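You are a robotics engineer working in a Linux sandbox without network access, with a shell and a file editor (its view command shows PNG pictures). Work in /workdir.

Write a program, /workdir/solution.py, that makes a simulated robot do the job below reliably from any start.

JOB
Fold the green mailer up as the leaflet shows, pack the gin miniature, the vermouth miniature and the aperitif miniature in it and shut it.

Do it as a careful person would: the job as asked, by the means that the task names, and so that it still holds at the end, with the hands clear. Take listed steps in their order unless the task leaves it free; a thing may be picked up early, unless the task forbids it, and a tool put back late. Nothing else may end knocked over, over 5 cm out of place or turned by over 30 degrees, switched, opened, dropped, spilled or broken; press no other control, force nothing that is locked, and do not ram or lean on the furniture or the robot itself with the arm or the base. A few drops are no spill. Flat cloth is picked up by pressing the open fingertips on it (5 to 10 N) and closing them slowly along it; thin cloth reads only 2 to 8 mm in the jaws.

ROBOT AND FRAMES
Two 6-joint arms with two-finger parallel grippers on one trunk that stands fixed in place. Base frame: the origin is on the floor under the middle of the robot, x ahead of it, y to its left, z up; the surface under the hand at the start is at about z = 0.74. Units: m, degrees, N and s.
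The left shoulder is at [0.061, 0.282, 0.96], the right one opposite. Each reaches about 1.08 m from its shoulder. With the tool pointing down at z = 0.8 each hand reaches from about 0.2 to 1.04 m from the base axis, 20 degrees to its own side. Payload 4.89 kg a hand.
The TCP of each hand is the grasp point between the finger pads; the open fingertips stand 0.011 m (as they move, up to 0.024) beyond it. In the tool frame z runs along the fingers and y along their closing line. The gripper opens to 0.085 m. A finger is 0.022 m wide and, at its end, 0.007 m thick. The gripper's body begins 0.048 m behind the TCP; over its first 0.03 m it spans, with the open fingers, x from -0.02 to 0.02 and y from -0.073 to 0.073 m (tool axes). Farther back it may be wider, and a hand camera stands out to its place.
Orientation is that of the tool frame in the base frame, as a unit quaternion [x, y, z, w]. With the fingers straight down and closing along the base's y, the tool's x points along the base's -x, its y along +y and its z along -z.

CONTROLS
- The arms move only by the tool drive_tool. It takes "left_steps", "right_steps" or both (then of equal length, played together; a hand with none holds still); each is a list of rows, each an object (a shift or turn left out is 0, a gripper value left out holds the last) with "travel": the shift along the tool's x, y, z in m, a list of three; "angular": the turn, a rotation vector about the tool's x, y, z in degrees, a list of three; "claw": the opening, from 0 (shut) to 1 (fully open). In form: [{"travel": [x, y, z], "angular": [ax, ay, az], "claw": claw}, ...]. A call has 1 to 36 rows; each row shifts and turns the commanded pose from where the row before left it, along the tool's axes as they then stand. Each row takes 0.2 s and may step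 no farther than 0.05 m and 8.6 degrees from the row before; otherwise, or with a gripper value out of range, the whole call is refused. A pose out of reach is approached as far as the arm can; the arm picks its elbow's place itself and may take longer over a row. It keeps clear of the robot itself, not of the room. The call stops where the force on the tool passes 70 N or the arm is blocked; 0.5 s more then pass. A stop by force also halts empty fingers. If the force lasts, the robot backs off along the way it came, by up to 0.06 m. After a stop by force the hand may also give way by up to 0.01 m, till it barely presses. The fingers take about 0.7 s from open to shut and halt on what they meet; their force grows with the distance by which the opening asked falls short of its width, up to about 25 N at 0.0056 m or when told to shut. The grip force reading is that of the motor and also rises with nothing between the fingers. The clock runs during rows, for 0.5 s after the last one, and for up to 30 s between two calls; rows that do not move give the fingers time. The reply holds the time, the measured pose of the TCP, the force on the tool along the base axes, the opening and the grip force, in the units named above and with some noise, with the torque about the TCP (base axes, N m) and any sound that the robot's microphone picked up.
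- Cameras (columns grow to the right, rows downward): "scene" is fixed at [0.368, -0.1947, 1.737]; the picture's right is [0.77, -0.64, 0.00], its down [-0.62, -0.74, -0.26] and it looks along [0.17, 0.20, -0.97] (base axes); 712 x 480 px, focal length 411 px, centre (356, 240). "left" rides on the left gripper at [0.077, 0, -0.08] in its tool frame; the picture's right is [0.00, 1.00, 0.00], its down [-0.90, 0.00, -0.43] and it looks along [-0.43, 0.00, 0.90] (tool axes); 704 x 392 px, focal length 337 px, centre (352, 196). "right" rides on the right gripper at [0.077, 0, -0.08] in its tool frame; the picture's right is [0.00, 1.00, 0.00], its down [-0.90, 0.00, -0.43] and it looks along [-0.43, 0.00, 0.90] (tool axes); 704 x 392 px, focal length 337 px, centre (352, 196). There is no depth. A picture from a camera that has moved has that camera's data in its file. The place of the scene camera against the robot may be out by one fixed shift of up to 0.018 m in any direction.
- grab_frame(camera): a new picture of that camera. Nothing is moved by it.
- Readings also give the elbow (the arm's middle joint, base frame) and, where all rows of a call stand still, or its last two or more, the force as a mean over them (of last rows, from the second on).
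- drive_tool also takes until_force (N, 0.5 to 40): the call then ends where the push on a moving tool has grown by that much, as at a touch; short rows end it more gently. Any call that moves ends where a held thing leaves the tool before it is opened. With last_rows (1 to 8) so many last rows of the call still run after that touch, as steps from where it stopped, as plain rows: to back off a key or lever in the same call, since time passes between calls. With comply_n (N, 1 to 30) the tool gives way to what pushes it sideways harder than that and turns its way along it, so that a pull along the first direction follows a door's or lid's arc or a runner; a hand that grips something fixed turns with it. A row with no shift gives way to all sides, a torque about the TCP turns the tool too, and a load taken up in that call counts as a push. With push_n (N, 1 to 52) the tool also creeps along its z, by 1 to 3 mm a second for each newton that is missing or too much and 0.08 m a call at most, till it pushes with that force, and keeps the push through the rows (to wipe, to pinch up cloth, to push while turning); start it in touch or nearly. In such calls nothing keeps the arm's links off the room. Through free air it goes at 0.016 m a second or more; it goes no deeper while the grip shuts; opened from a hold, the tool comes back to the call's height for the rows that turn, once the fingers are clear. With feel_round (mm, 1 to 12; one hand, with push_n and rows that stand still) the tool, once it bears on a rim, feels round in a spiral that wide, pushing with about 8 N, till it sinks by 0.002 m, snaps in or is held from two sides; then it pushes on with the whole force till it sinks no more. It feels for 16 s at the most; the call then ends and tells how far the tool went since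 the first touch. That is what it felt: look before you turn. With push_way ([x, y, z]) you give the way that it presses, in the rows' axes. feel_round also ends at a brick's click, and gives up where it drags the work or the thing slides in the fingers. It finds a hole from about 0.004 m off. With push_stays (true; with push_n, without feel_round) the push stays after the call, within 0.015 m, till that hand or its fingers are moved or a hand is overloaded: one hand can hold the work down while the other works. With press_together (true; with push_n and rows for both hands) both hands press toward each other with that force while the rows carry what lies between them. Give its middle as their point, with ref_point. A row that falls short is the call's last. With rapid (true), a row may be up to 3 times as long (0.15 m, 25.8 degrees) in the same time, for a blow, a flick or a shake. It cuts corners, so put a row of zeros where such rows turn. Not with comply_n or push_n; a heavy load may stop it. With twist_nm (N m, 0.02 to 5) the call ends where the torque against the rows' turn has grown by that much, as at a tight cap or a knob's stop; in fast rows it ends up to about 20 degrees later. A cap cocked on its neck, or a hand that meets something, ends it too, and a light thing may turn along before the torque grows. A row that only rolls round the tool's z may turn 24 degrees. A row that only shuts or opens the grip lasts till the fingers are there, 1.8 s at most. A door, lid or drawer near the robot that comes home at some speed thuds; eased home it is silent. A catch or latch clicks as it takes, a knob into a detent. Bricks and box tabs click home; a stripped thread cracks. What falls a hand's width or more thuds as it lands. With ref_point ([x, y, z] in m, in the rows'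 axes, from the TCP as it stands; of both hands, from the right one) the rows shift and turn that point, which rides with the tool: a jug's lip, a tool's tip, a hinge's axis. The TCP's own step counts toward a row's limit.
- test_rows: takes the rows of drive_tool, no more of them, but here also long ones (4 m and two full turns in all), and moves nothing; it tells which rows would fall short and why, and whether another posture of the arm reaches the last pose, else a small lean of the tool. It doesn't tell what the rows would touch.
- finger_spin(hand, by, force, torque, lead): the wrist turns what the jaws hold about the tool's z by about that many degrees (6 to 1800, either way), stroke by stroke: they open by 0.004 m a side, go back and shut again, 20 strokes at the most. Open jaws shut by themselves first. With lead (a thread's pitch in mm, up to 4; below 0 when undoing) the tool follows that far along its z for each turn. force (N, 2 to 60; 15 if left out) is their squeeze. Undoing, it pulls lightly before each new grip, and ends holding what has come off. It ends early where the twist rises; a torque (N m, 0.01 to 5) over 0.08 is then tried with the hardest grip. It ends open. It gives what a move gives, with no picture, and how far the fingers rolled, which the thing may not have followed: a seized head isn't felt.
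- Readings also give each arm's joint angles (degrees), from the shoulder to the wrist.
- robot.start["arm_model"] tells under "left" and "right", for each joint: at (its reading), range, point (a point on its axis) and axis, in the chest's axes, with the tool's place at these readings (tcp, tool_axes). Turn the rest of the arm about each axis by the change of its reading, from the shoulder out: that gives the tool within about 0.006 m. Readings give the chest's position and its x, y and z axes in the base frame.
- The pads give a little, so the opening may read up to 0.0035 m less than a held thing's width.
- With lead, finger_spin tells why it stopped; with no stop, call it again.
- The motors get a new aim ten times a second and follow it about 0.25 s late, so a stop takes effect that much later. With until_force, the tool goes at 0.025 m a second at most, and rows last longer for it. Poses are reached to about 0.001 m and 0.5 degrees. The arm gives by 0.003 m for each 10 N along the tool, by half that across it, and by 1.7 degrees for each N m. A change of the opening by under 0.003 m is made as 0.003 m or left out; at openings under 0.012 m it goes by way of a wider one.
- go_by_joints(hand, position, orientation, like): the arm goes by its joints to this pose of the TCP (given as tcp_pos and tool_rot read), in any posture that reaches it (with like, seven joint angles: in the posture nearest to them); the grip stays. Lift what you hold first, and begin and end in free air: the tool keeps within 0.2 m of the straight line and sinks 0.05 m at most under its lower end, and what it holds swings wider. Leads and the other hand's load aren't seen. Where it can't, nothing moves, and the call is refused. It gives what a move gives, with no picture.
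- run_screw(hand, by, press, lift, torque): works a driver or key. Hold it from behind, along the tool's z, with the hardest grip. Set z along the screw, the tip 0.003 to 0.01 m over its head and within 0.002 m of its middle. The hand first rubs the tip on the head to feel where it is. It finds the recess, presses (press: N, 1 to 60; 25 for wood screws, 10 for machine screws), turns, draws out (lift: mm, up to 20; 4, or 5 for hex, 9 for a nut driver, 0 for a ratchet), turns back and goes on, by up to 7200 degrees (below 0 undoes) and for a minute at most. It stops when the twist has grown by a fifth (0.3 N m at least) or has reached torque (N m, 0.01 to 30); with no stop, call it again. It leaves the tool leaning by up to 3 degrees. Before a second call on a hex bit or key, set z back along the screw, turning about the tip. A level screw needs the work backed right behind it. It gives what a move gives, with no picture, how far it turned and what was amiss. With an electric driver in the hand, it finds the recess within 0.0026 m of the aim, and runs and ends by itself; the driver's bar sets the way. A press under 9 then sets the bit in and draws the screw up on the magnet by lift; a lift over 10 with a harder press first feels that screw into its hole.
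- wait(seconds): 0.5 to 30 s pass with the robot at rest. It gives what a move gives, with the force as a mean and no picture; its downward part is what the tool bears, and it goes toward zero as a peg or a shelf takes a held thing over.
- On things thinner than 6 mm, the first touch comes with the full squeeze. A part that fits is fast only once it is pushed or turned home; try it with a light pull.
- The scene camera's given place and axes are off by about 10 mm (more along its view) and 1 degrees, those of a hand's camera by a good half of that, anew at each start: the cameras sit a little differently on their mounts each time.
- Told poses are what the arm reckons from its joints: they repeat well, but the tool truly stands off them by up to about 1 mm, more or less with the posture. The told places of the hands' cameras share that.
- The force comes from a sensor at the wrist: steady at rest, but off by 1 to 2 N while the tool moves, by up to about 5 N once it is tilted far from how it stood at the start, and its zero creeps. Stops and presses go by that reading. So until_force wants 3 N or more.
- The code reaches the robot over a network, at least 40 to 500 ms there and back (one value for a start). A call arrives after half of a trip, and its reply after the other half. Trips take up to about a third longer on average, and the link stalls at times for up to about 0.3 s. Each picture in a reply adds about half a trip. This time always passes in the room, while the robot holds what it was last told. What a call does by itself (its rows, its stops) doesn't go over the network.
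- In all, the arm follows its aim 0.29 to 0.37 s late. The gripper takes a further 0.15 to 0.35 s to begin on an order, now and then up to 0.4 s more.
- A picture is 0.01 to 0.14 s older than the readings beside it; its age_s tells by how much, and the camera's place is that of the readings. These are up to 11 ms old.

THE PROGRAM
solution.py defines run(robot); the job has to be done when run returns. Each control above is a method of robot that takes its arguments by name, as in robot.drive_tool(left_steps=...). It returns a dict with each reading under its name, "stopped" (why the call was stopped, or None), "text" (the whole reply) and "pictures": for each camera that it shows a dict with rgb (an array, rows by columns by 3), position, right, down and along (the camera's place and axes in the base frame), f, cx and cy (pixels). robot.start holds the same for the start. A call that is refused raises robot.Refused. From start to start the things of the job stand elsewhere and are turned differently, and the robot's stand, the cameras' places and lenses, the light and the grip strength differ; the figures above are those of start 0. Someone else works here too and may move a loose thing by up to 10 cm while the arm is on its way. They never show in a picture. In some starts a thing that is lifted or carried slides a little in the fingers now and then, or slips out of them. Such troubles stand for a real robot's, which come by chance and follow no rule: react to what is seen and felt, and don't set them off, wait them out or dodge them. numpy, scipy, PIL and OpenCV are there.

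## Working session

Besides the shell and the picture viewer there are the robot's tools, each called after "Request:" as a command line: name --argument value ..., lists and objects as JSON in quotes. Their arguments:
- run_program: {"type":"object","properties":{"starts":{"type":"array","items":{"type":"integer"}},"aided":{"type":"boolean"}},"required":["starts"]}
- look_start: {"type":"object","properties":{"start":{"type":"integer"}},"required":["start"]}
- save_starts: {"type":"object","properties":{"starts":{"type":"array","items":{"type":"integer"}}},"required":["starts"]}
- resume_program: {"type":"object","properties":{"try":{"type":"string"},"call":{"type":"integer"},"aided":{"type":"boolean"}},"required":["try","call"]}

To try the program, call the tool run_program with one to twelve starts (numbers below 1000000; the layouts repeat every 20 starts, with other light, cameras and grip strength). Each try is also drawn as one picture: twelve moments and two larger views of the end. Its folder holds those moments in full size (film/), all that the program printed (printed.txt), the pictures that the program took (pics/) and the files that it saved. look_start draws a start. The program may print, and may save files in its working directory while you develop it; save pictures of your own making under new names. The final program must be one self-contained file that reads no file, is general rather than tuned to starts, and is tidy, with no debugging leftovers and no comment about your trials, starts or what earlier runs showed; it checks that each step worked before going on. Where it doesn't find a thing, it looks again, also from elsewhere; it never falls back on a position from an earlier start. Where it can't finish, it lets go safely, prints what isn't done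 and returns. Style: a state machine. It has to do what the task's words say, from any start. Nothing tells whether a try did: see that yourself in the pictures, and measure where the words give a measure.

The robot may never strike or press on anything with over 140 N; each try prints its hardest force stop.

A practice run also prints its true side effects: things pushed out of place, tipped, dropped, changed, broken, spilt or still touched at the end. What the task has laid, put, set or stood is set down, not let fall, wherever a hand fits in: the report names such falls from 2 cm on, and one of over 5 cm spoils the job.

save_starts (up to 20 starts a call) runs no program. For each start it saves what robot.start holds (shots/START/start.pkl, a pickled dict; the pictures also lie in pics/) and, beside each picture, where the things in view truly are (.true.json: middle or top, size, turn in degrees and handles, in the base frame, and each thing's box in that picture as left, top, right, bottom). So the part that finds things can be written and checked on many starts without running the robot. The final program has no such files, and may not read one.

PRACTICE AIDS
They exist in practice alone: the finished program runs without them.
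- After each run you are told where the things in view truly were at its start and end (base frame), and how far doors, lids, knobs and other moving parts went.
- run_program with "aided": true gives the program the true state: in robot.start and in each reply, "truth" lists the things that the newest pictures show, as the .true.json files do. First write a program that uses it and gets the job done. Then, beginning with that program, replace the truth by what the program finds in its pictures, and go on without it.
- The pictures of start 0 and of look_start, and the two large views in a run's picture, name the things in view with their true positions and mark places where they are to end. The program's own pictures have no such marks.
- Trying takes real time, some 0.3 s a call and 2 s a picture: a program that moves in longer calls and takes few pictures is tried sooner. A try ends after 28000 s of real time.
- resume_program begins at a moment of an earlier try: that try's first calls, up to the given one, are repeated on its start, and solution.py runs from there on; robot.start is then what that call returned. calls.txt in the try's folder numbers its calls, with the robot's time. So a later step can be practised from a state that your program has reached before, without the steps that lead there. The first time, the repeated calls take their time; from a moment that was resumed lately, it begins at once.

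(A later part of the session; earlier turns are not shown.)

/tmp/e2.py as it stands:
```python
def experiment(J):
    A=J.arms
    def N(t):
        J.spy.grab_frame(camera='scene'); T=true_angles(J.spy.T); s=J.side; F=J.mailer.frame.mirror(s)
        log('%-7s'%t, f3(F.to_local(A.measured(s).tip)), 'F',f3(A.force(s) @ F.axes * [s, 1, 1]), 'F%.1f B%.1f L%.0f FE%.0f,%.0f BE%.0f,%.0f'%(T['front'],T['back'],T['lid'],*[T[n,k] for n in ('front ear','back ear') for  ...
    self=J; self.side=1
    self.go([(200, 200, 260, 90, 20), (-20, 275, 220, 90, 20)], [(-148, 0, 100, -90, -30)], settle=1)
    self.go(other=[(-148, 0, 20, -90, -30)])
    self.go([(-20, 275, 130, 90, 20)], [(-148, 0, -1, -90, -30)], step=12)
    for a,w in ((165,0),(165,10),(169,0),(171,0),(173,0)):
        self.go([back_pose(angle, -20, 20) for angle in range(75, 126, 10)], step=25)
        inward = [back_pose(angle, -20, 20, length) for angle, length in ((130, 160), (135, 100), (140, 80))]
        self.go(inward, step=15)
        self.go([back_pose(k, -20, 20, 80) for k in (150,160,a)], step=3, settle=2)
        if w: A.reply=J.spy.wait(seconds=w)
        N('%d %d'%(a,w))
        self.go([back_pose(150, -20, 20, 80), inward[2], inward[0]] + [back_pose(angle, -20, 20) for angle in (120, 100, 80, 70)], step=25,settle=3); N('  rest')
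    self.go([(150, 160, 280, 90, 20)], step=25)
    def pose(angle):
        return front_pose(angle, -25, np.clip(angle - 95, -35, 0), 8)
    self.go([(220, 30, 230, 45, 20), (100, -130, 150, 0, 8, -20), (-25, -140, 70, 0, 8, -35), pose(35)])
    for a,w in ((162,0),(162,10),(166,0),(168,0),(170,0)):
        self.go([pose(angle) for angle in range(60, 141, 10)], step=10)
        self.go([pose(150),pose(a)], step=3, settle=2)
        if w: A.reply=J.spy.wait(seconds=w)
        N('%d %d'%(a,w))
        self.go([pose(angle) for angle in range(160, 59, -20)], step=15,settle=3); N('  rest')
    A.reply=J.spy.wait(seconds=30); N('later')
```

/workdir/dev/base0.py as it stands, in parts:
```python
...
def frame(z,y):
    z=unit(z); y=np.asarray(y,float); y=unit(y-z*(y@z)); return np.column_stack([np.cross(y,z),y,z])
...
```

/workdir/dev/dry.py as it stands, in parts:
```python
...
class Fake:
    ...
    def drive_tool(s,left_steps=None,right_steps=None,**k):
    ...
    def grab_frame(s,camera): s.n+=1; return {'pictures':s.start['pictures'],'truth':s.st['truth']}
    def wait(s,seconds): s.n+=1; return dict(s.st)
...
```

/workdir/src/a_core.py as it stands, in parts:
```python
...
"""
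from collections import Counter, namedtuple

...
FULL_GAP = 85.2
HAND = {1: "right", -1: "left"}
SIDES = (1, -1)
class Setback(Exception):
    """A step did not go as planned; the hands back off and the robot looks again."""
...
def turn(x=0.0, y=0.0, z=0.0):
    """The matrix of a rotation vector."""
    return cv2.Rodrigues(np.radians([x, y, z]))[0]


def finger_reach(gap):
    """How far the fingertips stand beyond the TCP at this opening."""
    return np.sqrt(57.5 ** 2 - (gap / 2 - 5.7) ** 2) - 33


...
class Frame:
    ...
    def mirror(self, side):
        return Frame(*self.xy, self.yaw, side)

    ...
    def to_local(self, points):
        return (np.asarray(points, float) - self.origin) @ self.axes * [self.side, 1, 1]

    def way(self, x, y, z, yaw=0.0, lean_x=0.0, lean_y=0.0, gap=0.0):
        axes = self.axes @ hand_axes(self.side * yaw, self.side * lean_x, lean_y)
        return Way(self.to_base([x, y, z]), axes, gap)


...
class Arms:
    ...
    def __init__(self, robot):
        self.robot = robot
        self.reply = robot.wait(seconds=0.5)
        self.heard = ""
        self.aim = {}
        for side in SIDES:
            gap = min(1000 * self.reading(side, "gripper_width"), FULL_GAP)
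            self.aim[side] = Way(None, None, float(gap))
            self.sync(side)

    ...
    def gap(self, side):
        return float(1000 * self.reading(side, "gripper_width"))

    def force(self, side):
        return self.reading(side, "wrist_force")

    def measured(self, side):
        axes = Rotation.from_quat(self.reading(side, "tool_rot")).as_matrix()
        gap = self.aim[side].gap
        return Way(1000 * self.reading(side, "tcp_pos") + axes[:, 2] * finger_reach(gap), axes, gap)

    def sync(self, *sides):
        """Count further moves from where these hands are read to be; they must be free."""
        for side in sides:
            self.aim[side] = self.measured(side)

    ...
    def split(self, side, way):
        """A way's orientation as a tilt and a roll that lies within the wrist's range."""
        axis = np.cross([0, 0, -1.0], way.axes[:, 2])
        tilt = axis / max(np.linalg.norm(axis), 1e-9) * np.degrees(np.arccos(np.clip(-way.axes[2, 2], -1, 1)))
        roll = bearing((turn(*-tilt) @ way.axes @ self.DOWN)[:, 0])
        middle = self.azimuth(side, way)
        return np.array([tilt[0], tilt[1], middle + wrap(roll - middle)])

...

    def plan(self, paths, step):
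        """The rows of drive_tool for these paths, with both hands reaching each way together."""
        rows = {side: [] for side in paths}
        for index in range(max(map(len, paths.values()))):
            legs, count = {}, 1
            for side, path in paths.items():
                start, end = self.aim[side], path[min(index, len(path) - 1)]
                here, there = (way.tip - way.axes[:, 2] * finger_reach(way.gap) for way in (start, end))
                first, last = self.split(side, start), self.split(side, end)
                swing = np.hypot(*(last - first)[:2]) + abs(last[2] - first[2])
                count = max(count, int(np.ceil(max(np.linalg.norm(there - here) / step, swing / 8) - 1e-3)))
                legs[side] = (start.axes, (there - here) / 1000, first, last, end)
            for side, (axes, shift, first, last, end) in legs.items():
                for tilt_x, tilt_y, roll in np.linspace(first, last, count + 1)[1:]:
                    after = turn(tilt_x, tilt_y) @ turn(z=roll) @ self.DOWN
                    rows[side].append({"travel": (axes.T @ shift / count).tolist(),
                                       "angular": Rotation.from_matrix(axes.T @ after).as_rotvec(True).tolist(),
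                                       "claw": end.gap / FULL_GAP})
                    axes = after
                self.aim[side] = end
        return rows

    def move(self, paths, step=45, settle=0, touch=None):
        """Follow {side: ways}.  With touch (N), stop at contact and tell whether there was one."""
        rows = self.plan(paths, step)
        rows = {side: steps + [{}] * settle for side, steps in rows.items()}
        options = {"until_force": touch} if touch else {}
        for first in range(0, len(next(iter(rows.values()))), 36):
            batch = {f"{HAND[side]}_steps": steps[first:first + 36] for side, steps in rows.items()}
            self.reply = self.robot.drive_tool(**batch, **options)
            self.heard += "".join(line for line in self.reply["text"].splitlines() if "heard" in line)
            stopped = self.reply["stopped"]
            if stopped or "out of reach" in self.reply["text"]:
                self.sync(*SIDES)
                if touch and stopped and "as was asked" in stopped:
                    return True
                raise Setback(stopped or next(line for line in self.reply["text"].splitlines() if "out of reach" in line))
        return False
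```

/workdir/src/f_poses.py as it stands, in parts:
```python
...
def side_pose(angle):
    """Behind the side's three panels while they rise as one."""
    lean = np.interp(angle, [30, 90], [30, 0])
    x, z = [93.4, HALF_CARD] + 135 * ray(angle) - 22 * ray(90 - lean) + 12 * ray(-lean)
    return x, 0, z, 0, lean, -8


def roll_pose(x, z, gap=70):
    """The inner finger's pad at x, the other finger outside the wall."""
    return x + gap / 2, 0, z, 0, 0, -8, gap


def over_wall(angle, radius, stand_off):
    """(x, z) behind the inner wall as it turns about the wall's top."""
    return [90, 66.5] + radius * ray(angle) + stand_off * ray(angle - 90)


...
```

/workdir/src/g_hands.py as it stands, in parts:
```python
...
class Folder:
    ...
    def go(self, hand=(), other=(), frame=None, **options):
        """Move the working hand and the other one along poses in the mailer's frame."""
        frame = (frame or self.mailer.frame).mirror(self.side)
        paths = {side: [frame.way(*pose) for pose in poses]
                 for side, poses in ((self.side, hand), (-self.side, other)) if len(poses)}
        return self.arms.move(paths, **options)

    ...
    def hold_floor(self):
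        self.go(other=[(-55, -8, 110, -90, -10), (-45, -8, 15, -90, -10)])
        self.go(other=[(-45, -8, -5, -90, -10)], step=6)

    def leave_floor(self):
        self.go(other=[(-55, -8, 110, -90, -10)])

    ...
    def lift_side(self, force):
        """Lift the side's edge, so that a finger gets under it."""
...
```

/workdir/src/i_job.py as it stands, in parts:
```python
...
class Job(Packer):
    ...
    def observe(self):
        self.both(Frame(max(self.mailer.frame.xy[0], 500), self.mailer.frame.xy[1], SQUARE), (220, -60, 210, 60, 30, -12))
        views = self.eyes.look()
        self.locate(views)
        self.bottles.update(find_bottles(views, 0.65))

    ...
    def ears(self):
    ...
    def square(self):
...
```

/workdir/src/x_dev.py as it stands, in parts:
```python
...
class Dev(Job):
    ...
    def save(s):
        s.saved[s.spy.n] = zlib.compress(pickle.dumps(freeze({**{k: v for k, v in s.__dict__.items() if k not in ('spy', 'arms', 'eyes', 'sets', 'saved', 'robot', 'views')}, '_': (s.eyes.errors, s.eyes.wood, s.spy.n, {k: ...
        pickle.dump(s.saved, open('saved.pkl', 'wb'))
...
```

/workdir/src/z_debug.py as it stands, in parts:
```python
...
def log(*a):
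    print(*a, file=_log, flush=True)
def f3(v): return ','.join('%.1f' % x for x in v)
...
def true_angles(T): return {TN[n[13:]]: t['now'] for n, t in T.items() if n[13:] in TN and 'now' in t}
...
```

Request:
resume_program --try "054_start0" --call 123 --aided true

```text
start 0: the program ran to its end; ended at 443 s after 65 calls; force stops 0; side effects: kit box left side is still touched; picture: runs/059_start0/film.png
truly, at the start (base frame, m): green mailer middle [0.614, -0.12, 0.742], turned -14.0 degrees; gin miniature middle [0.52, 0.189, 0.75], turned -7.0 degrees; green mailer inside top [0.615, -0.116, 0.743], turned -14.0 degrees; vermouth miniature middle [0.805, 0.244, 0.75], turned -55.0 degrees; aperitif miniature middle [0.56, -0.345, 0.75], turned 149.0 degrees; green mailer tuck flap middle [0.679, 0.14, 0.742], turned to 0.0 degrees (shut 90.0, open 0.0); green mailer front wall middle [0.592, -0.208, 0.742], turned to -0.0 degrees (shut 90.0, open 0.0); green mailer right front ear middle [0.705, -0.235, 0.742], turned to -0.0 degrees (shut 90.0, open 0.0); copper tray middle [0.645, 0.495, 0.751], turned -90.0 degrees; green mailer left front ear middle [0.48, -0.179, 0.742], turned to -0.0 degrees (shut 90.0, open 0.0); green mailer lid middle [0.658, 0.056, 0.742], turned to 0.0 degrees (shut 90.0, open 0.0); green mailer left lid wing middle [0.555, 0.082, 0.742], turned to 0.0 degrees (shut 90.0, open 0.0); green mailer right outer wall middle [0.737, -0.15, 0.742], turned to -0.0 degrees (shut 90.0, open 0.0); green mailer right lid wing middle [0.761, 0.031, 0.742], turned to -0.0 degrees (shut 90.0, open 0.0); green mailer right wall top middle [0.771, -0.159, 0.742], turned to -0.0 degrees (shut 90.0, open 0.0);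 green mailer left outer wall middle [0.492, -0.089, 0.742], turned to -0.1 degrees (shut 90.0, open 0.0)
truly, at the end (base frame, m): green mailer middle [0.597, 0.003, 0.741], turned -89.0 degrees; gin miniature middle [0.692, 0.308, 0.75], turned 90.0 degrees; green mailer inside top [0.601, 0.003, 0.743], turned -89.0 degrees; vermouth miniature middle [0.836, 0.299, 0.75], turned 90.0 degrees; aperitif miniature middle [0.557, -0.356, 0.75], turned -91.0 degrees; green mailer left wall top middle [0.593, 0.165, 0.741], turned to 1.2 degrees (shut 90.0, open 0.0); green mailer left outer wall middle [0.594, 0.129, 0.741], turned to -0.1 degrees (shut 90.0, open 0.0); green mailer left inner wall middle [0.592, 0.2, 0.742], turned to -0.0 degrees (shut 90.0, open 0.0); green mailer front wall middle [0.539, 0.002, 0.774], turned to 92.6 degrees (shut 90.0, open 0.0); green mailer left front ear middle [0.524, 0.114, 0.773], turned to -28.2 degrees (shut 90.0, open 0.0); green mailer left back ear middle [0.666, 0.115, 0.774], turned to -39.8 degrees (shut 90.0, open 0.0); green mailer left lid wing middle [0.637, 0.11, 0.863], turned to 0.1 degrees (shut 90.0, open 0.0); green mailer right front ear middle [0.529, -0.112, 0.773], turned to -28.2 degrees (shut 90.0, open 0.0); green mailer back wall middle [0.652, 0.004, 0.774], turned to 96.9 degrees (shut 90.0, open 0.0); green mailer lid middle [0.64, 0.004, 0.863], turned to 1.3 degrees (shut 90.0, open 0.0); green mailer right outer wall middle [0.6, -0.123, 0.742], turned to 0.4 degrees (shut 90.0, open 0.0)
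truly, parts that move: green mailer tuck flap turns from 90 (shut) to 0 (open) degrees: 0 at the start, 0 to 2 on the way, 1 at the end; green mailer front wall turns from 90 (shut) to 0 (open) degrees: -0 at the start, -0 to 155.5 on the way, 92.6 at the end; green mailer right front ear turns from 90 (shut) to 0 (open) degrees: -0 at the start, -54.9 to -0 on the way, -28.2 at the end; green mailer left front ear turns from 90 (shut) to 0 (open) degrees: -0 at the start, -54.9 to -0 on the way, -28.2 at the end; green mailer lid turns from 90 (shut) to 0 (open) degrees: 0 at the start, 0 to 7.3 on the way, 1.3 at the end; green mailer left lid wing turns from 90 (shut) to 0 (open) degrees: 0 at the start, 0 to 0.1 on the way, 0.1 at the end; green mailer right outer wall turns from 90 (shut) to 0 (open) degrees: -0 at the start, -0 to 0.5 on the way, 0.4 at the end; green mailer right lid wing turns from 90 (shut) to 0 (open) degrees: -0 at the start, -0 to 0.1 on the way, 0.1 at the end
```

```bash
cd /workdir; dev/L
```

```text
165 0   -20.9,18.8,32.3 F 0.4,5.9,26.0 F44.7 B147.8 L2 FE0,0 BE-24,-24
  rest  -20.5,149.6,201.8 F 0.7,-1.2,-0.4 F44.7 B80.1 L1 FE0,0 BE-24,-9
165 10  -20.6,14.7,23.0 F 0.5,0.4,8.7 F44.7 B159.8 L1 FE0,0 BE-70,-70
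  rest  -20.5,149.4,201.9 F 1.1,-0.7,-0.3 F44.6 B97.7 L2 FE0,0 BE-70,-38
169 0   -20.9,15.4,23.0 F 1.5,1.0,17.2 F44.6 B160.2 L1 FE0,0 BE-68,-68
  rest  -21.1,149.7,201.8 F 0.9,-1.5,-0.6 F44.6 B98.0 L2 FE0,0 BE-68,-38
171 0   -21.2,14.9,22.1 F 2.2,-0.4,20.9 F44.6 B160.6 L1 FE0,0 BE-69,-69
  rest  -21.0,149.7,202.4 F 0.6,-1.1,-0.5 F44.6 B98.4 L2 FE0,0 BE-69,-39
173 0   -20.8,15.4,20.7 F 3.5,1.3,22.5 F44.6 B161.9 L1 FE0,0 BE-74,-74
  rest  -21.0,150.3,200.8 F 0.7,-0.5,-0.3 F44.6 B99.0 L2 FE0,0 BE-74,-40
162 0   -26.6,-24.0,27.4 F 3.7,-10.9,23.7 F147.4 B97.4 L2 FE-22,-22 BE-74,-40
  rest  -25.6,-94.5,35.2 F -0.8,-0.7,-2.0 F80.4 B97.4 L2 FE-8,-8 BE-74,-40
162 10  -26.3,-22.4,20.4 F 2.2,-3.2,9.2 F155.5 B97.1 L1 FE-55,-55 BE-74,-40
  rest  -25.9,-94.5,35.0 F -0.1,-0.0,-1.9 F92.4 B97.1 L1 FE-28,-28 BE-74,-40
166 0   -26.3,-24.6,20.9 F 3.6,-11.6,20.8 F153.5 B97.1 L1 FE-44,-44 BE-74,-40
  rest  -25.6,-94.7,34.7 F -0.2,-0.1,-1.6 F92.4 B97.1 L1 FE-28,-28 BE-74,-40
168 0   -26.2,-23.1,20.2 F 3.2,-9.8,22.9 F154.2 B96.9 L1 FE-46,-46 BE-74,-40
  rest  -25.3,-95.3,34.3 F -0.3,0.1,-1.7 F92.5 B96.9 L1 FE-28,-28 BE-74,-40
170 0   -26.1,-24.5,19.1 F 4.2,-13.6,26.2 F154.9 B96.9 L1 FE-48,-48 BE-74,-40
  rest  -25.1,-94.7,34.0 F -0.2,-0.1,-1.1 F92.7 B96.9 L1 FE-28,-28 BE-74,-40
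later   -25.1,-94.7,33.9 F -0.1,0.1,-1.0 F92.6 B96.9 L1 FE-28,-28 BE-74,-40
```

```bash
cd /workdir; sed -i 's/for a,w in ((165,0),(165,10),(169,0),(171,0),(173,0)):/for a,w in ((151,3),(151,6),(151,15),(153,10)):/; s/for a,w in ((162,0),(162,10),(166,0),(168,0),(170,0)):/for a,w in ((151,3),(151,6),(151,15),(154,10)):/; s/for k in (150,160,a)/for k in (146,a)/; s/\[pose(150),pose(a)\]/[pose(146),pose(a)]/' /tmp/e2.py
python3 - <<'E'
s=open('/tmp/e2.py').read()
s=s.replace("    A.reply=J.spy.wait(seconds=30); N('later')\n","""    self.go([(-25, -110, 100, 0, 8, -15)], step=15)
    self.go([(120, -110, 160, 30, 20, -15)], [(-170, 0, 100, -90, -30)])
    J.observe(); J.state='ears'; J.save(); J.ears(); J.ears(); J.state='square'; J.save(); J.square(); J.state='sides'; J.save(); log(J.spy.n)
""")
open('/tmp/e2.py','w').write(s)
E
dev/mk -q -e /tmp/e2.py 054_start0 123
```

```text
(no output)
```

Request:
resume_program --try "054_start0" --call 123 --aided true

```text
start 0: the program ran to its end; ended at 546 s after 103 calls; force stops 0; side effects: none; picture: runs/060_start0/film.png
truly, at the start (base frame, m): green mailer middle [0.614, -0.12, 0.742], turned -14.0 degrees; gin miniature middle [0.52, 0.189, 0.75], turned -7.0 degrees; green mailer inside top [0.615, -0.116, 0.743], turned -14.0 degrees; vermouth miniature middle [0.805, 0.244, 0.75], turned -55.0 degrees; aperitif miniature middle [0.56, -0.345, 0.75], turned 149.0 degrees; green mailer tuck flap middle [0.679, 0.14, 0.742], turned to 0.0 degrees (shut 90.0, open 0.0); green mailer front wall middle [0.592, -0.208, 0.742], turned to -0.0 degrees (shut 90.0, open 0.0); green mailer right front ear middle [0.705, -0.235, 0.742], turned to -0.0 degrees (shut 90.0, open 0.0);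 copper tray middle [0.645, 0.495, 0.751], turned -90.0 degrees; green mailer left front ear middle [0.48, -0.179, 0.742], turned to -0.0 degrees (shut 90.0, open 0.0); green mailer lid middle [0.658, 0.056, 0.742], turned to 0.0 degrees (shut 90.0, open 0.0); green mailer left lid wing middle [0.555, 0.082, 0.742], turned to 0.0 degrees (shut 90.0, open 0.0); green mailer right outer wall middle [0.737, -0.15, 0.742], turned to -0.0 degrees (shut 90.0, open 0.0); green mailer right lid wing middle [0.761, 0.031, 0.742], turned to -0.0 degrees (shut 90.0, open 0.0); green mailer right wall top middle [0.771, -0.159, 0.742], turned to -0.0 degrees (shut 90.0, open 0.0); green mailer left outer wall middle [0.492, -0.089, 0.742], turned to -0.1 degrees (shut 90.0, open 0.0)
truly, at the end (base frame, m): green mailer middle [0.595, 0.003, 0.741], turned -90.0 degrees; gin miniature middle [0.692, 0.308, 0.75], turned 90.0 degrees; green mailer inside top [0.599, 0.003, 0.743], turned -90.0 degrees; vermouth miniature middle [0.836, 0.299, 0.75], turned 90.0 degrees; aperitif miniature middle [0.557, -0.356, 0.75], turned -91.0 degrees; green mailer left lid wing middle [0.656, 0.11, 0.864], turned to 0.1 degrees (shut 90.0, open 0.0); green mailer right lid wing middle [0.657, -0.103, 0.864], turned to 0.1 degrees (shut 90.0, open 0.0); green mailer right inner wall middle [0.595, -0.194, 0.742], turned to -0.0 degrees (shut 90.0, open 0.0); green mailer left inner wall middle [0.594, 0.201, 0.742], turned to -0.0 degrees (shut 90.0, open 0.0); green mailer right front ear middle [0.561, -0.088, 0.773], turned to 86.1 degrees (shut 90.0, open 0.0); green mailer left front ear middle [0.561, 0.095, 0.773], turned to 85.4 degrees (shut 90.0, open 0.0); green mailer right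 wall top middle [0.595, -0.158, 0.742], turned to -0.0 degrees (shut 90.0, open 0.0); green mailer left wall top middle [0.594, 0.165, 0.742], turned to 1.1 degrees (shut 90.0, open 0.0); green mailer right outer wall middle [0.595, -0.123, 0.742], turned to 0.0 degrees (shut 90.0, open 0.0); green mailer left outer wall middle [0.594, 0.129, 0.742], turned to 0.0 degrees (shut 90.0, open 0.0); green mailer right back ear middle [0.629, -0.089, 0.774], turned to 83.6 degrees (shut 90.0, open 0.0)
truly, parts that move: green mailer tuck flap turns from 90 (shut) to 0 (open) degrees: 0 at the start, 0 to 2 on the way, 1.1 at the end; green mailer front wall turns from 90 (shut) to 0 (open) degrees: -0 at the start, -0 to 147.2 on the way, 88.4 at the end; green mailer right front ear turns from 90 (shut) to 0 (open) degrees: -0 at the start, -25.8 to 164.8 on the way, 86.1 at the end; green mailer left front ear turns from 90 (shut) to 0 (open) degrees: -0 at the start, -25.8 to 163.7 on the way, 85.4 at the end; green mailer lid turns from 90 (shut) to 0 (open) degrees: 0 at the start, 0 to 7.4 on the way, 1.5 at the end; green mailer left lid wing turns from 90 (shut) to 0 (open) degrees: 0 at the start, 0 to 0.1 on the way, 0.1 at the end; green mailer right outer wall turns from 90 (shut) to 0 (open) degrees: -0 at the start, -0 to 0.3 on the way, 0 at the end; green mailer right lid wing turns from 90 (shut) to 0 (open) degrees: -0 at the start, -0 to 0.1 on the way, 0.1 at the end
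```

```bash
cd /workdir; dev/L
```

```text
151 3   -20.8,21.1,35.1 F 1.0,2.4,9.2 F44.7 B144.3 L2 FE0,0 BE-18,-18
  rest  -20.1,149.1,202.2 F 1.0,-1.0,-0.1 F44.7 B82.1 L1 FE0,0 BE-18,-5
151 6   -20.7,21.3,34.9 F 0.9,1.8,7.6 F44.7 B144.7 L2 FE0,0 BE-19,-19
  rest  -20.3,149.4,202.0 F 0.8,-1.1,-1.0 F44.6 B84.9 L1 FE0,0 BE-19,-8
151 15  -20.8,21.2,34.0 F 1.0,2.1,7.2 F44.6 B145.5 L1 FE0,0 BE-22,-22
  rest  -20.6,149.9,201.9 F 1.0,-1.0,-0.6 F44.6 B86.0 L1 FE0,0 BE-22,-10
153 10  -20.7,20.6,32.6 F 1.3,2.8,7.8 F44.6 B147.0 L2 FE0,0 BE-26,-26
  rest  -21.0,149.7,201.3 F 0.9,-1.0,-0.3 F44.6 B87.2 L2 FE0,0 BE-26,-12
151 3   -26.1,-27.8,29.2 F 2.4,-5.7,8.9 F144.9 B86.0 L1 FE-19,-19 BE-26,-12
  rest  -25.4,-94.2,34.9 F -0.5,-0.2,-1.9 F83.9 B86.0 L1 FE-6,-6 BE-26,-12
151 6   -25.5,-28.4,27.7 F 0.7,-6.5,7.9 F145.7 B86.0 L1 FE-21,-21 BE-26,-12
  rest  -25.0,-94.2,35.0 F 0.1,-0.8,-1.7 F86.5 B85.8 L1 FE-9,-9 BE-26,-12
151 15  -25.1,-27.9,27.4 F 1.6,-5.8,6.2 F145.0 B85.8 L1 FE-20,-20 BE-26,-12
  rest  -24.9,-94.2,34.7 F 0.1,0.1,-1.9 F86.5 B85.8 L1 FE-9,-9 BE-26,-12
154 10  -25.1,-27.1,25.3 F 0.4,-6.0,9.1 F147.2 B85.7 L1 FE-26,-26 BE-26,-12
  rest  -24.5,-94.5,34.0 F -0.1,-0.1,-2.3 F87.9 B85.7 L1 FE-12,-12 BE-26,-12
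#187 back 593,3,-90 B=86 F=88 lBE=-12 lFE=-12 rBE=-26 rFE=-12 
#200 ears 594,3,-90 B=78 F=80 rBE=84 rFE=86 
#213 ears 594,3,-90 lBE=88 lFE=86 
#226 square 595,3,-90 B=88 F=88 
226
```

```bash
cd /workdir
cat > /tmp/e1.py <<'E'
def experiment(J):
    A=J.arms
    def N(t):
        J.spy.grab_frame(camera='scene'); T=true_angles(J.spy.T); s=J.side; F=J.mailer.frame.mirror(s)
        log('%-7s'%t, f3(F.to_local(A.measured(s).tip)), 'F',f3(A.force(s) @ F.axes * [s, 1, 1]), 'w%.0f'%A.gap(s), 'F%.1f B%.1f FE%.0f BE%.0f O%.0f T%.0f I%.0f'%(T['front'],T['back'],*[T[n,s] for n in ('front ear','back ear','outer','top','inner')]), A.heard); A.heard=''
    def over(angle, gap=70):
        x, z = over_wall(angle, 50, 3)
        return roll_pose(x + 7, z, gap)
    for J.side in SIDES:
        J.hold_floor(); J.lift_side(5.5); N('lifted')
        J.go([(260, 0, 30, 0, 35), (250, 0, 8, 0, 35)])
        J.go([(225, 0, 8, 0, 35)] + [side_pose(angle) for angle in range(15, 96, 10)], step=12, settle=2); N('up')
        J.go([over(105, 0), over(120, 20), over(135, 50), over(150), over(165), over(180)], step=8, settle=2); N('over')
        J.go([roll_pose(*over_wall(angle, radius, 4.8)) for angle, radius in ((195, 48), (210, 50))], step=6, settle=2); N('210')
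        for a,r,g in ((225,52,65),(240,54,55),(250,54,42),(257,54,32),(262,54,24)):
            x,z=over_wall(a,r,4.8); J.go([roll_pose(x,z,g)], step=4, settle=2); N(str(a))
        J.go([roll_pose(89.5, 13, 0)], step=5, settle=5); N('pinch')
        A.reply=J.spy.wait(seconds=3); N('dwell')
        J.go([roll_pose(70, 13, 40)], step=5, settle=2); N('open')
        J.go([roll_pose(70, 85, 40)], step=10); N('out')
        J.go([roll_pose(90, 85, 0)] * 3 + [roll_pose(90, 74, 0)], step=20)
        for z in (66,62): J.go([roll_pose(90, z, 0)], step=3, settle=2); N('press')
        try: J.go([roll_pose(90, 110, 0)])
        except Setback as e: log(e); J.go([roll_pose(90, 110, 0)])
        N('off'); J.leave_floor(); J.observe()
    J.state='pack'; J.save(); log(J.spy.n)
E
dev/mk -q -e /tmp/e1.py 060_start0 226
```

```text
(no output)
```

Request:
resume_program --try "060_start0" --call 226 --aided true

```text
start 0: the program crashed; ended at 667 s after 79 calls; force stops 1, the hardest at 70 N; side effects: kit box is still touched; kit box left side is still touched; kit box left inner is still touched; picture: runs/061_start0/film.png
truly, at the start (base frame, m): green mailer middle [0.614, -0.12, 0.742], turned -14.0 degrees; gin miniature middle [0.52, 0.189, 0.75], turned -7.0 degrees; green mailer inside top [0.615, -0.116, 0.743], turned -14.0 degrees; vermouth miniature middle [0.805, 0.244, 0.75], turned -55.0 degrees; aperitif miniature middle [0.56, -0.345, 0.75], turned 149.0 degrees; green mailer tuck flap middle [0.679, 0.14, 0.742], turned to 0.0 degrees (shut 90.0, open 0.0); green mailer front wall middle [0.592, -0.208, 0.742], turned to -0.0 degrees (shut 90.0, open 0.0); green mailer right front ear middle [0.705, -0.235, 0.742], turned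 to -0.0 degrees (shut 90.0, open 0.0); copper tray middle [0.645, 0.495, 0.751], turned -90.0 degrees; green mailer left front ear middle [0.48, -0.179, 0.742], turned to -0.0 degrees (shut 90.0, open 0.0); green mailer lid middle [0.658, 0.056, 0.742], turned to 0.0 degrees (shut 90.0, open 0.0); green mailer left lid wing middle [0.555, 0.082, 0.742], turned to 0.0 degrees (shut 90.0, open 0.0); green mailer right outer wall middle [0.737, -0.15, 0.742], turned to -0.0 degrees (shut 90.0, open 0.0); green mailer right lid wing middle [0.761, 0.031, 0.742], turned to -0.0 degrees (shut 90.0, open 0.0); green mailer right wall top middle [0.771, -0.159, 0.742], turned to -0.0 degrees (shut 90.0, open 0.0); green mailer left outer wall middle [0.492, -0.089, 0.742], turned to -0.1 degrees (shut 90.0, open 0.0)
truly, at the end (base frame, m): green mailer middle [0.596, 0.006, 0.741], turned -90.0 degrees; gin miniature middle [0.692, 0.308, 0.75], turned 90.0 degrees; green mailer inside top [0.6, 0.006, 0.743], turned -90.0 degrees; vermouth miniature middle [0.836, 0.299, 0.75], turned 90.0 degrees; aperitif miniature middle [0.557, -0.356, 0.75], turned -91.0 degrees; green mailer left inner wall middle [0.596, 0.083, 0.775], turned to 63.4 degrees (shut 90.0, open 0.0); green mailer left outer wall middle [0.596, 0.1, 0.774], turned to 89.1 degrees (shut 90.0, open 0.0); green mailer left wall top middle [0.596, 0.097, 0.806], turned to 97.9 degrees (shut 90.0, open 0.0); green mailer left front ear middle [0.562, 0.096, 0.774], turned to 89.4 degrees (shut 90.0, open 0.0); green mailer left back ear middle [0.63, 0.096, 0.774], turned to 89.5 degrees (shut 90.0, open 0.0); green mailer right front ear middle [0.562, -0.086, 0.774], turned to 86.0 degrees (shut 90.0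, open 0.0); green mailer right back ear middle [0.63, -0.087, 0.774], turned to 83.6 degrees (shut 90.0, open 0.0); green mailer front wall middle [0.536, 0.006, 0.774], turned to 87.4 degrees (shut 90.0, open 0.0); green mailer right outer wall middle [0.596, -0.12, 0.742], turned to 0.3 degrees (shut 90.0, open 0.0); green mailer back wall middle [0.657, 0.006, 0.774], turned to 87.6 degrees (shut 90.0, open 0.0); green mailer left lid wing middle [0.659, 0.112, 0.864], turned to 0.1 degrees (shut 90.0, open 0.0)
truly, parts that move: green mailer tuck flap turns from 90 (shut) to 0 (open) degrees: 0 at the start, 0 to 2 on the way, 1.1 at the end; green mailer front wall turns from 90 (shut) to 0 (open) degrees: -0 at the start, -0 to 147.2 on the way, 87.4 at the end; green mailer right front ear turns from 90 (shut) to 0 (open) degrees: -0 at the start, -25.8 to 164.8 on the way, 86 at the end; green mailer left front ear turns from 90 (shut) to 0 (open) degrees: -0 at the start, -25.8 to 163.7 on the way, 89.4 at the end; green mailer lid turns from 90 (shut) to 0 (open) degrees: 0 at the start, 0 to 7.4 on the way, 1.3 at the end; green mailer left lid wing turns from 90 (shut) to 0 (open) degrees: 0 at the start, 0 to 0.1 on the way, 0.1 at the end; green mailer right outer wall turns from 90 (shut) to 0 (open) degrees: -0 at the start, -0 to 5.3 on the way, 0.3 at the end; green mailer right lid wing turns from 90 (shut) to 0 (open) degrees: -0 at the start, -0 to 0.1 on the way, 0.1 at the end
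Traceback (most recent call last):
  File "solution.py", line 1306, in run
    if 'experiment' in globals(): return experiment(J)
                                         ~~~~~~~~~~^^^
  File "solution.py", line 1331, in experiment
    x,z=over_wall(a,r,4.8); J.go([roll_pose(x,z,g)], step=4, settle=2); N(str(a))
                            ~~~~^^^^^^^^^^^^^^^^^^^^^^^^^^^^^^^^^^^^^^
  File "solution.py", line 751, in go
    return self.arms.move(paths, **options)
           ~~~~~~~~~~~~~~^^^^^^^^^^^^^^^^^^
  File "solution.py", line 191, in move
    raise Setback(stopped or next(line for line in self.reply["text"].splitlines() if "out of reach" in line))
<run_path>.Setback: stopped in row 1 (right hand): the force on the tool passed its limit at 70 N (the readings are from after the stop); the commanded pose is now the measured one
```

```bash
cd /workdir; dev/L
```

```text
lifted  256.3,-1.2,39.7 F 0.4,-0.4,-0.2 w0 F88.4 B87.8 FE86 BE84 O-0 T7 I-2 
up      94.7,-1.7,113.4 F 0.2,-0.7,-1.1 w0 F88.4 B87.8 FE86 BE84 O-0 T7 I-2 
over    83.0,-1.7,68.9 F 0.1,-1.0,-0.4 w70 F88.4 B87.8 FE86 BE84 O0 T8 I-2 
210     79.9,-1.1,45.1 F -0.1,-0.4,-0.4 w70 F88.4 B87.8 FE86 BE84 O0 T8 I-2 
225     82.9,-1.1,32.8 F -0.4,-0.4,-0.5 w65 F88.4 B87.8 FE86 BE84 O0 T8 I-2 
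240     86.9,-1.0,21.4 F -0.3,0.0,-0.7 w55 F88.4 B87.8 FE86 BE84 O0 T8 I-1 
250     89.0,-1.1,16.9 F -0.1,0.0,-1.1 w42 F88.4 B87.8 FE86 BE84 O0 T8 I-1 
257     90.4,-1.1,14.3 F -0.1,-0.4,-0.6 w32 F88.4 B87.8 FE86 BE84 O0 T8 I-1 
262     90.5,-1.5,13.1 F -0.3,-0.3,-0.7 w24 F88.4 B87.8 FE86 BE84 O0 T8 I-1 
pinch   90.4,-1.2,12.5 F -0.8,-2.2,-0.7 w3 F88.3 B87.8 FE89 BE89 O0 T8 I-1 
dwell   90.4,-1.0,12.6 F -0.6,-1.0,-0.7 w3 F88.3 B87.8 FE89 BE89 O0 T8 I-1 
open    90.4,-1.7,12.3 F 0.1,-0.1,-0.8 w40 F88.3 B87.8 FE86 BE84 O0 T8 I-1 
out     91.0,-1.6,84.5 F -0.2,-0.7,-1.8 w40 F88.3 B87.8 FE86 BE84 O0 T8 I-1 
press   90.7,-1.1,65.7 F -0.0,-0.4,-0.6 w0 F88.3 B87.8 FE86 BE84 O0 T8 I-1 
press   90.7,-1.5,62.1 F -0.1,-0.4,-0.5 w0 F88.3 B87.8 FE86 BE84 O0 T8 I-1 
off     90.8,-1.4,110.0 F -0.0,-0.2,-1.5 w0 F88.3 B87.8 FE86 BE84 O0 T8 I-1 
#277 sides 595,4,-90 rT=8 
lifted  253.2,1.0,38.7 F -0.2,0.2,-0.5 w0 F88.3 B87.7 FE85 BE87 O3 T16 I3 
up      92.0,-0.1,113.2 F 1.1,-0.6,0.0 w0 F87.4 B87.6 FE88 BE88 O77 T31 I10 
over    80.4,-0.2,68.5 F 0.1,0.5,1.3 w70 F87.4 B87.6 FE90 BE90 O90 T78 I14 
210     77.0,-0.3,45.8 F 0.6,-0.3,1.9 w70 F87.4 B87.6 FE90 BE90 O90 T99 I16 
225     80.2,-0.3,32.6 F -0.5,0.6,1.6 w65 F87.4 B87.6 FE90 BE90 O90 T100 I32 
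240     84.0,-0.1,21.6 F -1.1,-0.9,1.3 w56 F87.4 B87.6 FE90 BE90 O90 T100 I47 
250     85.5,-0.3,16.8 F -1.2,-0.9,1.1 w42 F87.4 B87.6 FE90 BE90 O90 T100 I58 
257     85.0,-0.3,15.9 F -5.1,-0.7,3.6 w33 F87.4 B87.6 FE90 BE90 O89 T98 I63 
```

```bash
cd /workdir; cat > /tmp/e1.py <<'E'
def experiment(J):
    A=J.arms
    def N(t):
        J.spy.grab_frame(camera='scene'); T=true_angles(J.spy.T); s=J.side; F=J.mailer.frame.mirror(s)
        log('%-7s'%t, f3(F.to_local(A.measured(s).tip)), 'F',f3(A.force(s) @ F.axes * [s, 1, 1]), 'w%.0f'%A.gap(s), 'F%.1f B%.1f O%.0f T%.0f I%.0f'%(T['front'],T['back'],*[T[n,s] for n in ('outer','top','inner')]), f3(F.to_local(1000*np.array(J.spy.T['green mailer']['centre']))), 'H',f3(A.force(-s)), A.heard); A.heard=''; return T
    def over(angle, gap=70):
        x, z = over_wall(angle, 50, 3)
        return roll_pose(x + 7, z, gap)
    for J.side in SIDES:
        J.hold_floor()
        for k in range(3):
            try: J.lift_side(5.5)
            except Setback as e: log(e); J.go([(250,0,40,90)])
            if N('lifted')['top',J.side]>12: break
        J.go([(260, 0, 30, 0, 35), (250, 0, 8, 0, 35)])
        J.go([(225, 0, 8, 0, 35)] + [side_pose(angle) for angle in range(15, 96, 10)], step=12, settle=2)
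        J.go([over(105, 0), over(120, 20), over(135, 50), over(150), over(165), over(180)], step=8)
        J.go([roll_pose(*over_wall(angle, radius, 4.8),g) for angle, radius,g in ((195, 48,70), (210, 50,70),(225,54,65),(238,58,55))], step=6, settle=2); N('238')
        J.save(); log('saved',J.spy.n)
        J.go([roll_pose(60,10,44)], [(-45, -8, -1.5, -90, -10)], step=4, settle=2); N('60')
        for x,z,g in ((64,7,35),(68,7,28),(72,8,24),(76,9,20),(80,10,16),(84,11,12)):
            J.go([roll_pose(x,z,g)], step=4, settle=2); N(str(x))
        J.go([roll_pose(90, 11, 0)], step=5, settle=4); N('pinch')
        J.go([roll_pose(70, 11, 40)], step=5, settle=2); N('open')
        J.go([roll_pose(70, 85, 40)], step=10); N('out')
        J.go([roll_pose(90, 85, 0)] * 3 + [roll_pose(90, 74, 0)], step=20)
        for z in (66,62): J.go([roll_pose(90, z, 0)], step=3, settle=2); N('press')
        try: J.go([roll_pose(90, 110, 0)])
        except Setback as e: log(e); J.go([roll_pose(90, 110, 0)])
        N('off'); J.leave_floor(); J.observe()
    J.state='pack'; J.save(); log(J.spy.n)
E
dev/mk -q -e /tmp/e1.py 060_start0 226
```

```text
(no output)
```

Request:
resume_program --try "060_start0" --call 226 --aided true

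```text
start 0: the program crashed; ended at 616 s after 36 calls; force stops 0; side effects: kit box is still touched; kit box right inner is still touched; kit box right side is still touched; picture: runs/062_start0/film.png
truly, at the start (base frame, m): green mailer middle [0.614, -0.12, 0.742], turned -14.0 degrees; gin miniature middle [0.52, 0.189, 0.75], turned -7.0 degrees; green mailer inside top [0.615, -0.116, 0.743], turned -14.0 degrees; vermouth miniature middle [0.805, 0.244, 0.75], turned -55.0 degrees; aperitif miniature middle [0.56, -0.345, 0.75], turned 149.0 degrees; green mailer tuck flap middle [0.679, 0.14, 0.742], turned to 0.0 degrees (shut 90.0, open 0.0); green mailer front wall middle [0.592, -0.208, 0.742], turned to -0.0 degrees (shut 90.0, open 0.0); green mailer right front ear middle [0.705, -0.235, 0.742], turned to -0.0 degrees (shut 90.0, open 0.0); copper tray middle [0.645, 0.495, 0.751], turned -90.0 degrees; green mailer left front ear middle [0.48, -0.179, 0.742], turned to -0.0 degrees (shut 90.0, open 0.0); green mailer lid middle [0.658, 0.056, 0.742], turned to 0.0 degrees (shut 90.0, open 0.0); green mailer left lid wing middle [0.555, 0.082, 0.742], turned to 0.0 degrees (shut 90.0, open 0.0); green mailer right outer wall middle [0.737, -0.15, 0.742], turned to -0.0 degrees (shut 90.0, open 0.0); green mailer right lid wing middle [0.761, 0.031, 0.742], turned to -0.0 degrees (shut 90.0, open 0.0); green mailer right wall top middle [0.771, -0.159, 0.742], turned to -0.0 degrees (shut 90.0, open 0.0); green mailer left outer wall middle [0.492, -0.089, 0.742], turned to -0.1 degrees (shut 90.0, open 0.0)
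truly, at the end (base frame, m): green mailer middle [0.595, 0.003, 0.741], turned -90.0 degrees; gin miniature middle [0.692, 0.308, 0.75], turned 90.0 degrees; green mailer inside top [0.599, 0.003, 0.743], turned -90.0 degrees; vermouth miniature middle [0.836, 0.299, 0.75], turned 90.0 degrees; aperitif miniature middle [0.557, -0.356, 0.75], turned -91.0 degrees; green mailer right inner wall middle [0.595, -0.077, 0.777], turned to 89.1 degrees (shut 90.0, open 0.0); green mailer right outer wall middle [0.595, -0.091, 0.774], turned to 88.9 degrees (shut 90.0, open 0.0); green mailer right front ear middle [0.561, -0.087, 0.774], turned to 89.4 degrees (shut 90.0, open 0.0); green mailer right wall top middle [0.595, -0.088, 0.807], turned to 77.8 degrees (shut 90.0, open 0.0); green mailer right back ear middle [0.63, -0.087, 0.774], turned to 89.4 degrees (shut 90.0, open 0.0); green mailer left front ear middle [0.561, 0.095, 0.774], turned to 85.4 degrees (shut 90.0, open 0.0); green mailer left back ear middle [0.63, 0.094, 0.774], turned to 87.4 degrees (shut 90.0, open 0.0); green mailer front wall middle [0.535, 0.003, 0.774], turned to 87.8 degrees (shut 90.0, open 0.0); green mailer back wall middle [0.656, 0.003, 0.774], turned to 86.1 degrees (shut 90.0, open 0.0); green mailer left outer wall middle [0.595, 0.129, 0.742], turned to 0.0 degrees (shut 90.0, open 0.0); green mailer left wall top middle [0.595, 0.165, 0.742], turned to 1.0 degrees (shut 90.0, open 0.0)
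truly, parts that move: green mailer tuck flap turns from 90 (shut) to 0 (open) degrees: 0 at the start, 0 to 0 on the way, 0 at the end; green mailer front wall turns from 90 (shut) to 0 (open) degrees: -0 at the start, -0 to 88.4 on the way, 87.8 at the end; green mailer right front ear turns from 90 (shut) to 0 (open) degrees: -0 at the start, -0 to 90 on the way, 89.4 at the end; green mailer left front ear turns from 90 (shut) to 0 (open) degrees: -0 at the start, -0 to 85.4 on the way, 85.4 at the end; green mailer lid turns from 90 (shut) to 0 (open) degrees: 0 at the start, 0 to 1.5 on the way, 1.4 at the end; green mailer left lid wing turns from 90 (shut) to 0 (open) degrees: 0 at the start, 0 to 0.1 on the way, 0.1 at the end; green mailer right outer wall turns from 90 (shut) to 0 (open) degrees: -0 at the start, -0 to 90.4 on the way, 88.9 at the end; green mailer right lid wing turns from 90 (shut) to 0 (open) degrees: -0 at the start, -0 to 0.1 on the way, 0.1 at the end
Traceback (most recent call last):
  File "solution.py", line 1306, in run
    if 'experiment' in globals(): return experiment(J)
                                         ~~~~~~~~~~^^^
  File "solution.py", line 1337, in experiment
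    J.go([roll_pose(x,z,g)], step=4, settle=2); N(str(x))
    ~~~~^^^^^^^^^^^^^^^^^^^^^^^^^^^^^^^^^^^^^^
  File "solution.py", line 751, in go
    return self.arms.move(paths, **options)
           ~~~~~~~~~~~~~~^^^^^^^^^^^^^^^^^^
  File "solution.py", line 191, in move
    raise Setback(stopped or next(line for line in self.reply["text"].splitlines() if "out of reach" in line))
<run_path>.Setback: stopped in row 3 (right hand): the held thing left the tool; the commanded pose is now the measured one
```

```bash
cd /workdir; dev/L
```

```text
lifted  256.0,-0.6,39.1 F -0.1,-0.5,-0.8 w0 F88.4 B87.9 O0 T6 I-2 0.0,0.0,1.0 H -3.1,2.4,21.9 
lifted  255.1,-0.9,39.9 F -0.2,-0.9,-0.5 w0 F88.4 B87.8 O22 T13 I1 0.0,0.0,1.0 H -2.5,2.3,21.6 
238     82.5,-0.8,20.6 F -0.8,0.3,1.1 w56 F87.8 B85.9 O90 T99 I46 0.0,0.0,1.0 H -2.4,2.1,21.6 
saved 255
60      82.1,-1.3,10.5 F -1.0,-0.9,0.9 w44 F87.8 B86.0 O90 T99 I56 0.0,0.0,1.0 H -1.0,1.8,15.0 
64      81.4,-0.8,7.5 F -0.7,-1.4,0.2 w35 F87.8 B86.1 O90 T99 I60 0.0,0.0,1.0 H -1.3,1.8,14.9 
68      81.2,-1.2,7.5 F -1.9,-2.6,0.8 w29 F87.8 B86.1 O90 T95 I67 0.0,0.0,1.0 H -0.9,1.2,15.0 
```

```bash
cd /workdir; python3 - <<'E'
s=open('src/a_core.py').read()
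old=s[s.index('    def plan(self, paths, step):'):]
new='''    def plan(self, paths, step):
        """The rows of drive_tool for these paths, and for each row the index of the way it leads to."""
        rows, indices = {side: [] for side in paths}, []
        for index in range(max(map(len, paths.values()))):
            legs, count = {}, 1
            for side, path in paths.items():
                start, end = self.aim[side], path[min(index, len(path) - 1)]
                here, there = (way.tip - way.axes[:, 2] * finger_reach(way.gap) for way in (start, end))
                first, last = self.split(side, start), self.split(side, end)
                swing = np.hypot(*(last - first)[:2]) + abs(last[2] - first[2])
                count = max(count, int(np.ceil(max(np.linalg.norm(there - here) / step, swing / 8) - 1e-3)))
                legs[side] = (start.axes, (there - here) / 1000, first, last, end)
            indices += [index] * count
            for side, (axes, shift, first, last, end) in legs.items():
                for tilt_x, tilt_y, roll in np.linspace(first, last, count + 1)[1:]:
                    after = turn(tilt_x, tilt_y) @ turn(z=roll) @ self.DOWN
                    rows[side].append({"travel": (axes.T @ shift / count).tolist(),
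                                       "angular": Rotation.from_matrix(axes.T @ after).as_rotvec(True).tolist(),
                                       "claw": end.gap / FULL_GAP})
                    axes = after
                self.aim[side] = end
        return rows, indices

    def move(self, paths, step=45, settle=0, touch=None):
        """Follow {side: ways}.  With touch (N), stop at contact and tell whether there was one."""
        rows, indices = self.plan(paths, step)
        rows = {side: steps + [{}] * settle for side, steps in rows.items()}
        options = {"until_force": touch} if touch else {}
        for first in range(0, len(indices) + settle, 36):
            batch = {f"{HAND[side]}_steps": steps[first:first + 36] for side, steps in rows.items()}
            self.reply = self.robot.drive_tool(**batch, **options)
            self.heard += "".join(line for line in self.reply["text"].splitlines() if "heard" in line)
            trouble = self.reply["stopped"] or "".join(re.findall(".*out of reach.*", self.reply["text"]))
            if not trouble:
                continue
            ends = dict(self.aim)
            self.sync(*SIDES)
            if touch and "as was asked" in trouble:
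                return True
            if "held thing left" not in trouble or self.laden:
                raise Setback(trouble)
            row = first + int((re.findall(r"row (\\d+)", trouble) or [36])[0]) - 1  # only card has slid from the pads
            index = indices[min(row, len(indices) - 1)]
            rest = {side: paths.get(side, [])[index:] or [ends[side]] for side in SIDES}
            return self.move(rest, step, settle, touch)
        return False

    def wait(self, seconds):
        self.reply = self.robot.wait(seconds=seconds)
'''
s=s.replace(old,new).replace("from collections import Counter","import re\nfrom collections import Counter").replace('''        self.heard = ""
        self.aim = {}''','''        self.heard = ""
        self.laden = False
        self.aim = {}''')
open('src/a_core.py','w').write(s)
s=open('/tmp/e1.py').read()
s=s.replace("    for J.side in SIDES:\n        J.hold_floor()\n        for k in range(3):","    for J.side in SIDES:\n      if J.side<0:\n        J.hold_floor()\n        for k in range(3):")
s=s.replace("        J.save(); log('saved',J.spy.n)\n","      if 1:\n")
open('/tmp/e1.py','w').write(s)
E
dev/mk -q -e /tmp/e1.py 062_start0 255
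```

```text
(no output)
```

Request:
resume_program --try "062_start0" --call 255 --aided true

```text
start 0: the program ran to its end; ended at 718 s after 86 calls; force stops 0; side effects: none; picture: runs/063_start0/film.png
truly, at the start (base frame, m): green mailer middle [0.614, -0.12, 0.742], turned -14.0 degrees; gin miniature middle [0.52, 0.189, 0.75], turned -7.0 degrees; green mailer inside top [0.615, -0.116, 0.743], turned -14.0 degrees; vermouth miniature middle [0.805, 0.244, 0.75], turned -55.0 degrees; aperitif miniature middle [0.56, -0.345, 0.75], turned 149.0 degrees; green mailer tuck flap middle [0.679, 0.14, 0.742], turned to 0.0 degrees (shut 90.0, open 0.0); green mailer front wall middle [0.592, -0.208, 0.742], turned to -0.0 degrees (shut 90.0, open 0.0); green mailer right front ear middle [0.705, -0.235, 0.742], turned to -0.0 degrees (shut 90.0, open 0.0); copper tray middle [0.645, 0.495, 0.751], turned -90.0 degrees; green mailer left front ear middle [0.48, -0.179, 0.742], turned to -0.0 degrees (shut 90.0, open 0.0); green mailer lid middle [0.658, 0.056, 0.742], turned to 0.0 degrees (shut 90.0, open 0.0); green mailer left lid wing middle [0.555, 0.082, 0.742], turned to 0.0 degrees (shut 90.0, open 0.0); green mailer right outer wall middle [0.737, -0.15, 0.742], turned to -0.0 degrees (shut 90.0, open 0.0); green mailer right lid wing middle [0.761, 0.031, 0.742], turned to -0.0 degrees (shut 90.0, open 0.0); green mailer right wall top middle [0.771, -0.159, 0.742], turned to -0.0 degrees (shut 90.0, open 0.0); green mailer left outer wall middle [0.492, -0.089, 0.742], turned to -0.1 degrees (shut 90.0, open 0.0)
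truly, at the end (base frame, m): green mailer middle [0.596, 0.004, 0.741], turned -90.0 degrees; gin miniature middle [0.692, 0.308, 0.75], turned 90.0 degrees; green mailer inside top [0.6, 0.004, 0.743], turned -90.0 degrees; vermouth miniature middle [0.836, 0.299, 0.75], turned 90.0 degrees; aperitif miniature middle [0.557, -0.356, 0.75], turned -91.0 degrees; green mailer left lid wing middle [0.655, 0.111, 0.865], turned to 0.1 degrees (shut 90.0, open 0.0); green mailer right lid wing middle [0.656, -0.102, 0.864], turned to 0.1 degrees (shut 90.0, open 0.0); green mailer right wall top middle [0.596, -0.086, 0.807], turned to 83.4 degrees (shut 90.0, open 0.0); green mailer left wall top middle [0.595, 0.094, 0.807], turned to 82.1 degrees (shut 90.0, open 0.0); green mailer right outer wall middle [0.596, -0.089, 0.774], turned to 89.6 degrees (shut 90.0, open 0.0); green mailer left outer wall middle [0.595, 0.098, 0.774], turned to 89.6 degrees (shut 90.0, open 0.0); green mailer right inner wall middle [0.596, -0.082, 0.775], turned to 95.9 degrees (shut 90.0, open 0.0); green mailer left inner wall middle [0.595, 0.091, 0.775], turned to 97.2 degrees (shut 90.0, open 0.0); green mailer right back ear middle [0.629, -0.086, 0.773], turned to 89.5 degrees (shut 90.0, open 0.0); green mailer left back ear middle [0.629, 0.095, 0.773], turned to 89.5 degrees (shut 90.0, open 0.0); green mailer tuck flap middle [0.655, 0.005, 0.95], turned to 1.0 degrees (shut 90.0, open 0.0)
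truly, parts that move: green mailer tuck flap turns from 90 (shut) to 0 (open) degrees: 0 at the start, 0 to 1.1 on the way, 1 at the end; green mailer front wall turns from 90 (shut) to 0 (open) degrees: -0 at the start, -0 to 89.3 on the way, 89.3 at the end; green mailer right front ear turns from 90 (shut) to 0 (open) degrees: -0 at the start, -0 to 90 on the way, 89.5 at the end; green mailer left front ear turns from 90 (shut) to 0 (open) degrees: -0 at the start, -0 to 90 on the way, 89.5 at the end; green mailer lid turns from 90 (shut) to 0 (open) degrees: 0 at the start, 0 to 1.5 on the way, 1 at the end; green mailer left lid wing turns from 90 (shut) to 0 (open) degrees: 0 at the start, 0 to 0.1 on the way, 0.1 at the end; green mailer right outer wall turns from 90 (shut) to 0 (open) degrees: -0 at the start, -0 to 90.4 on the way, 89.6 at the end; green mailer right lid wing turns from 90 (shut) to 0 (open) degrees: -0 at the start, -0 to 0.1 on the way, 0.1 at the end
```

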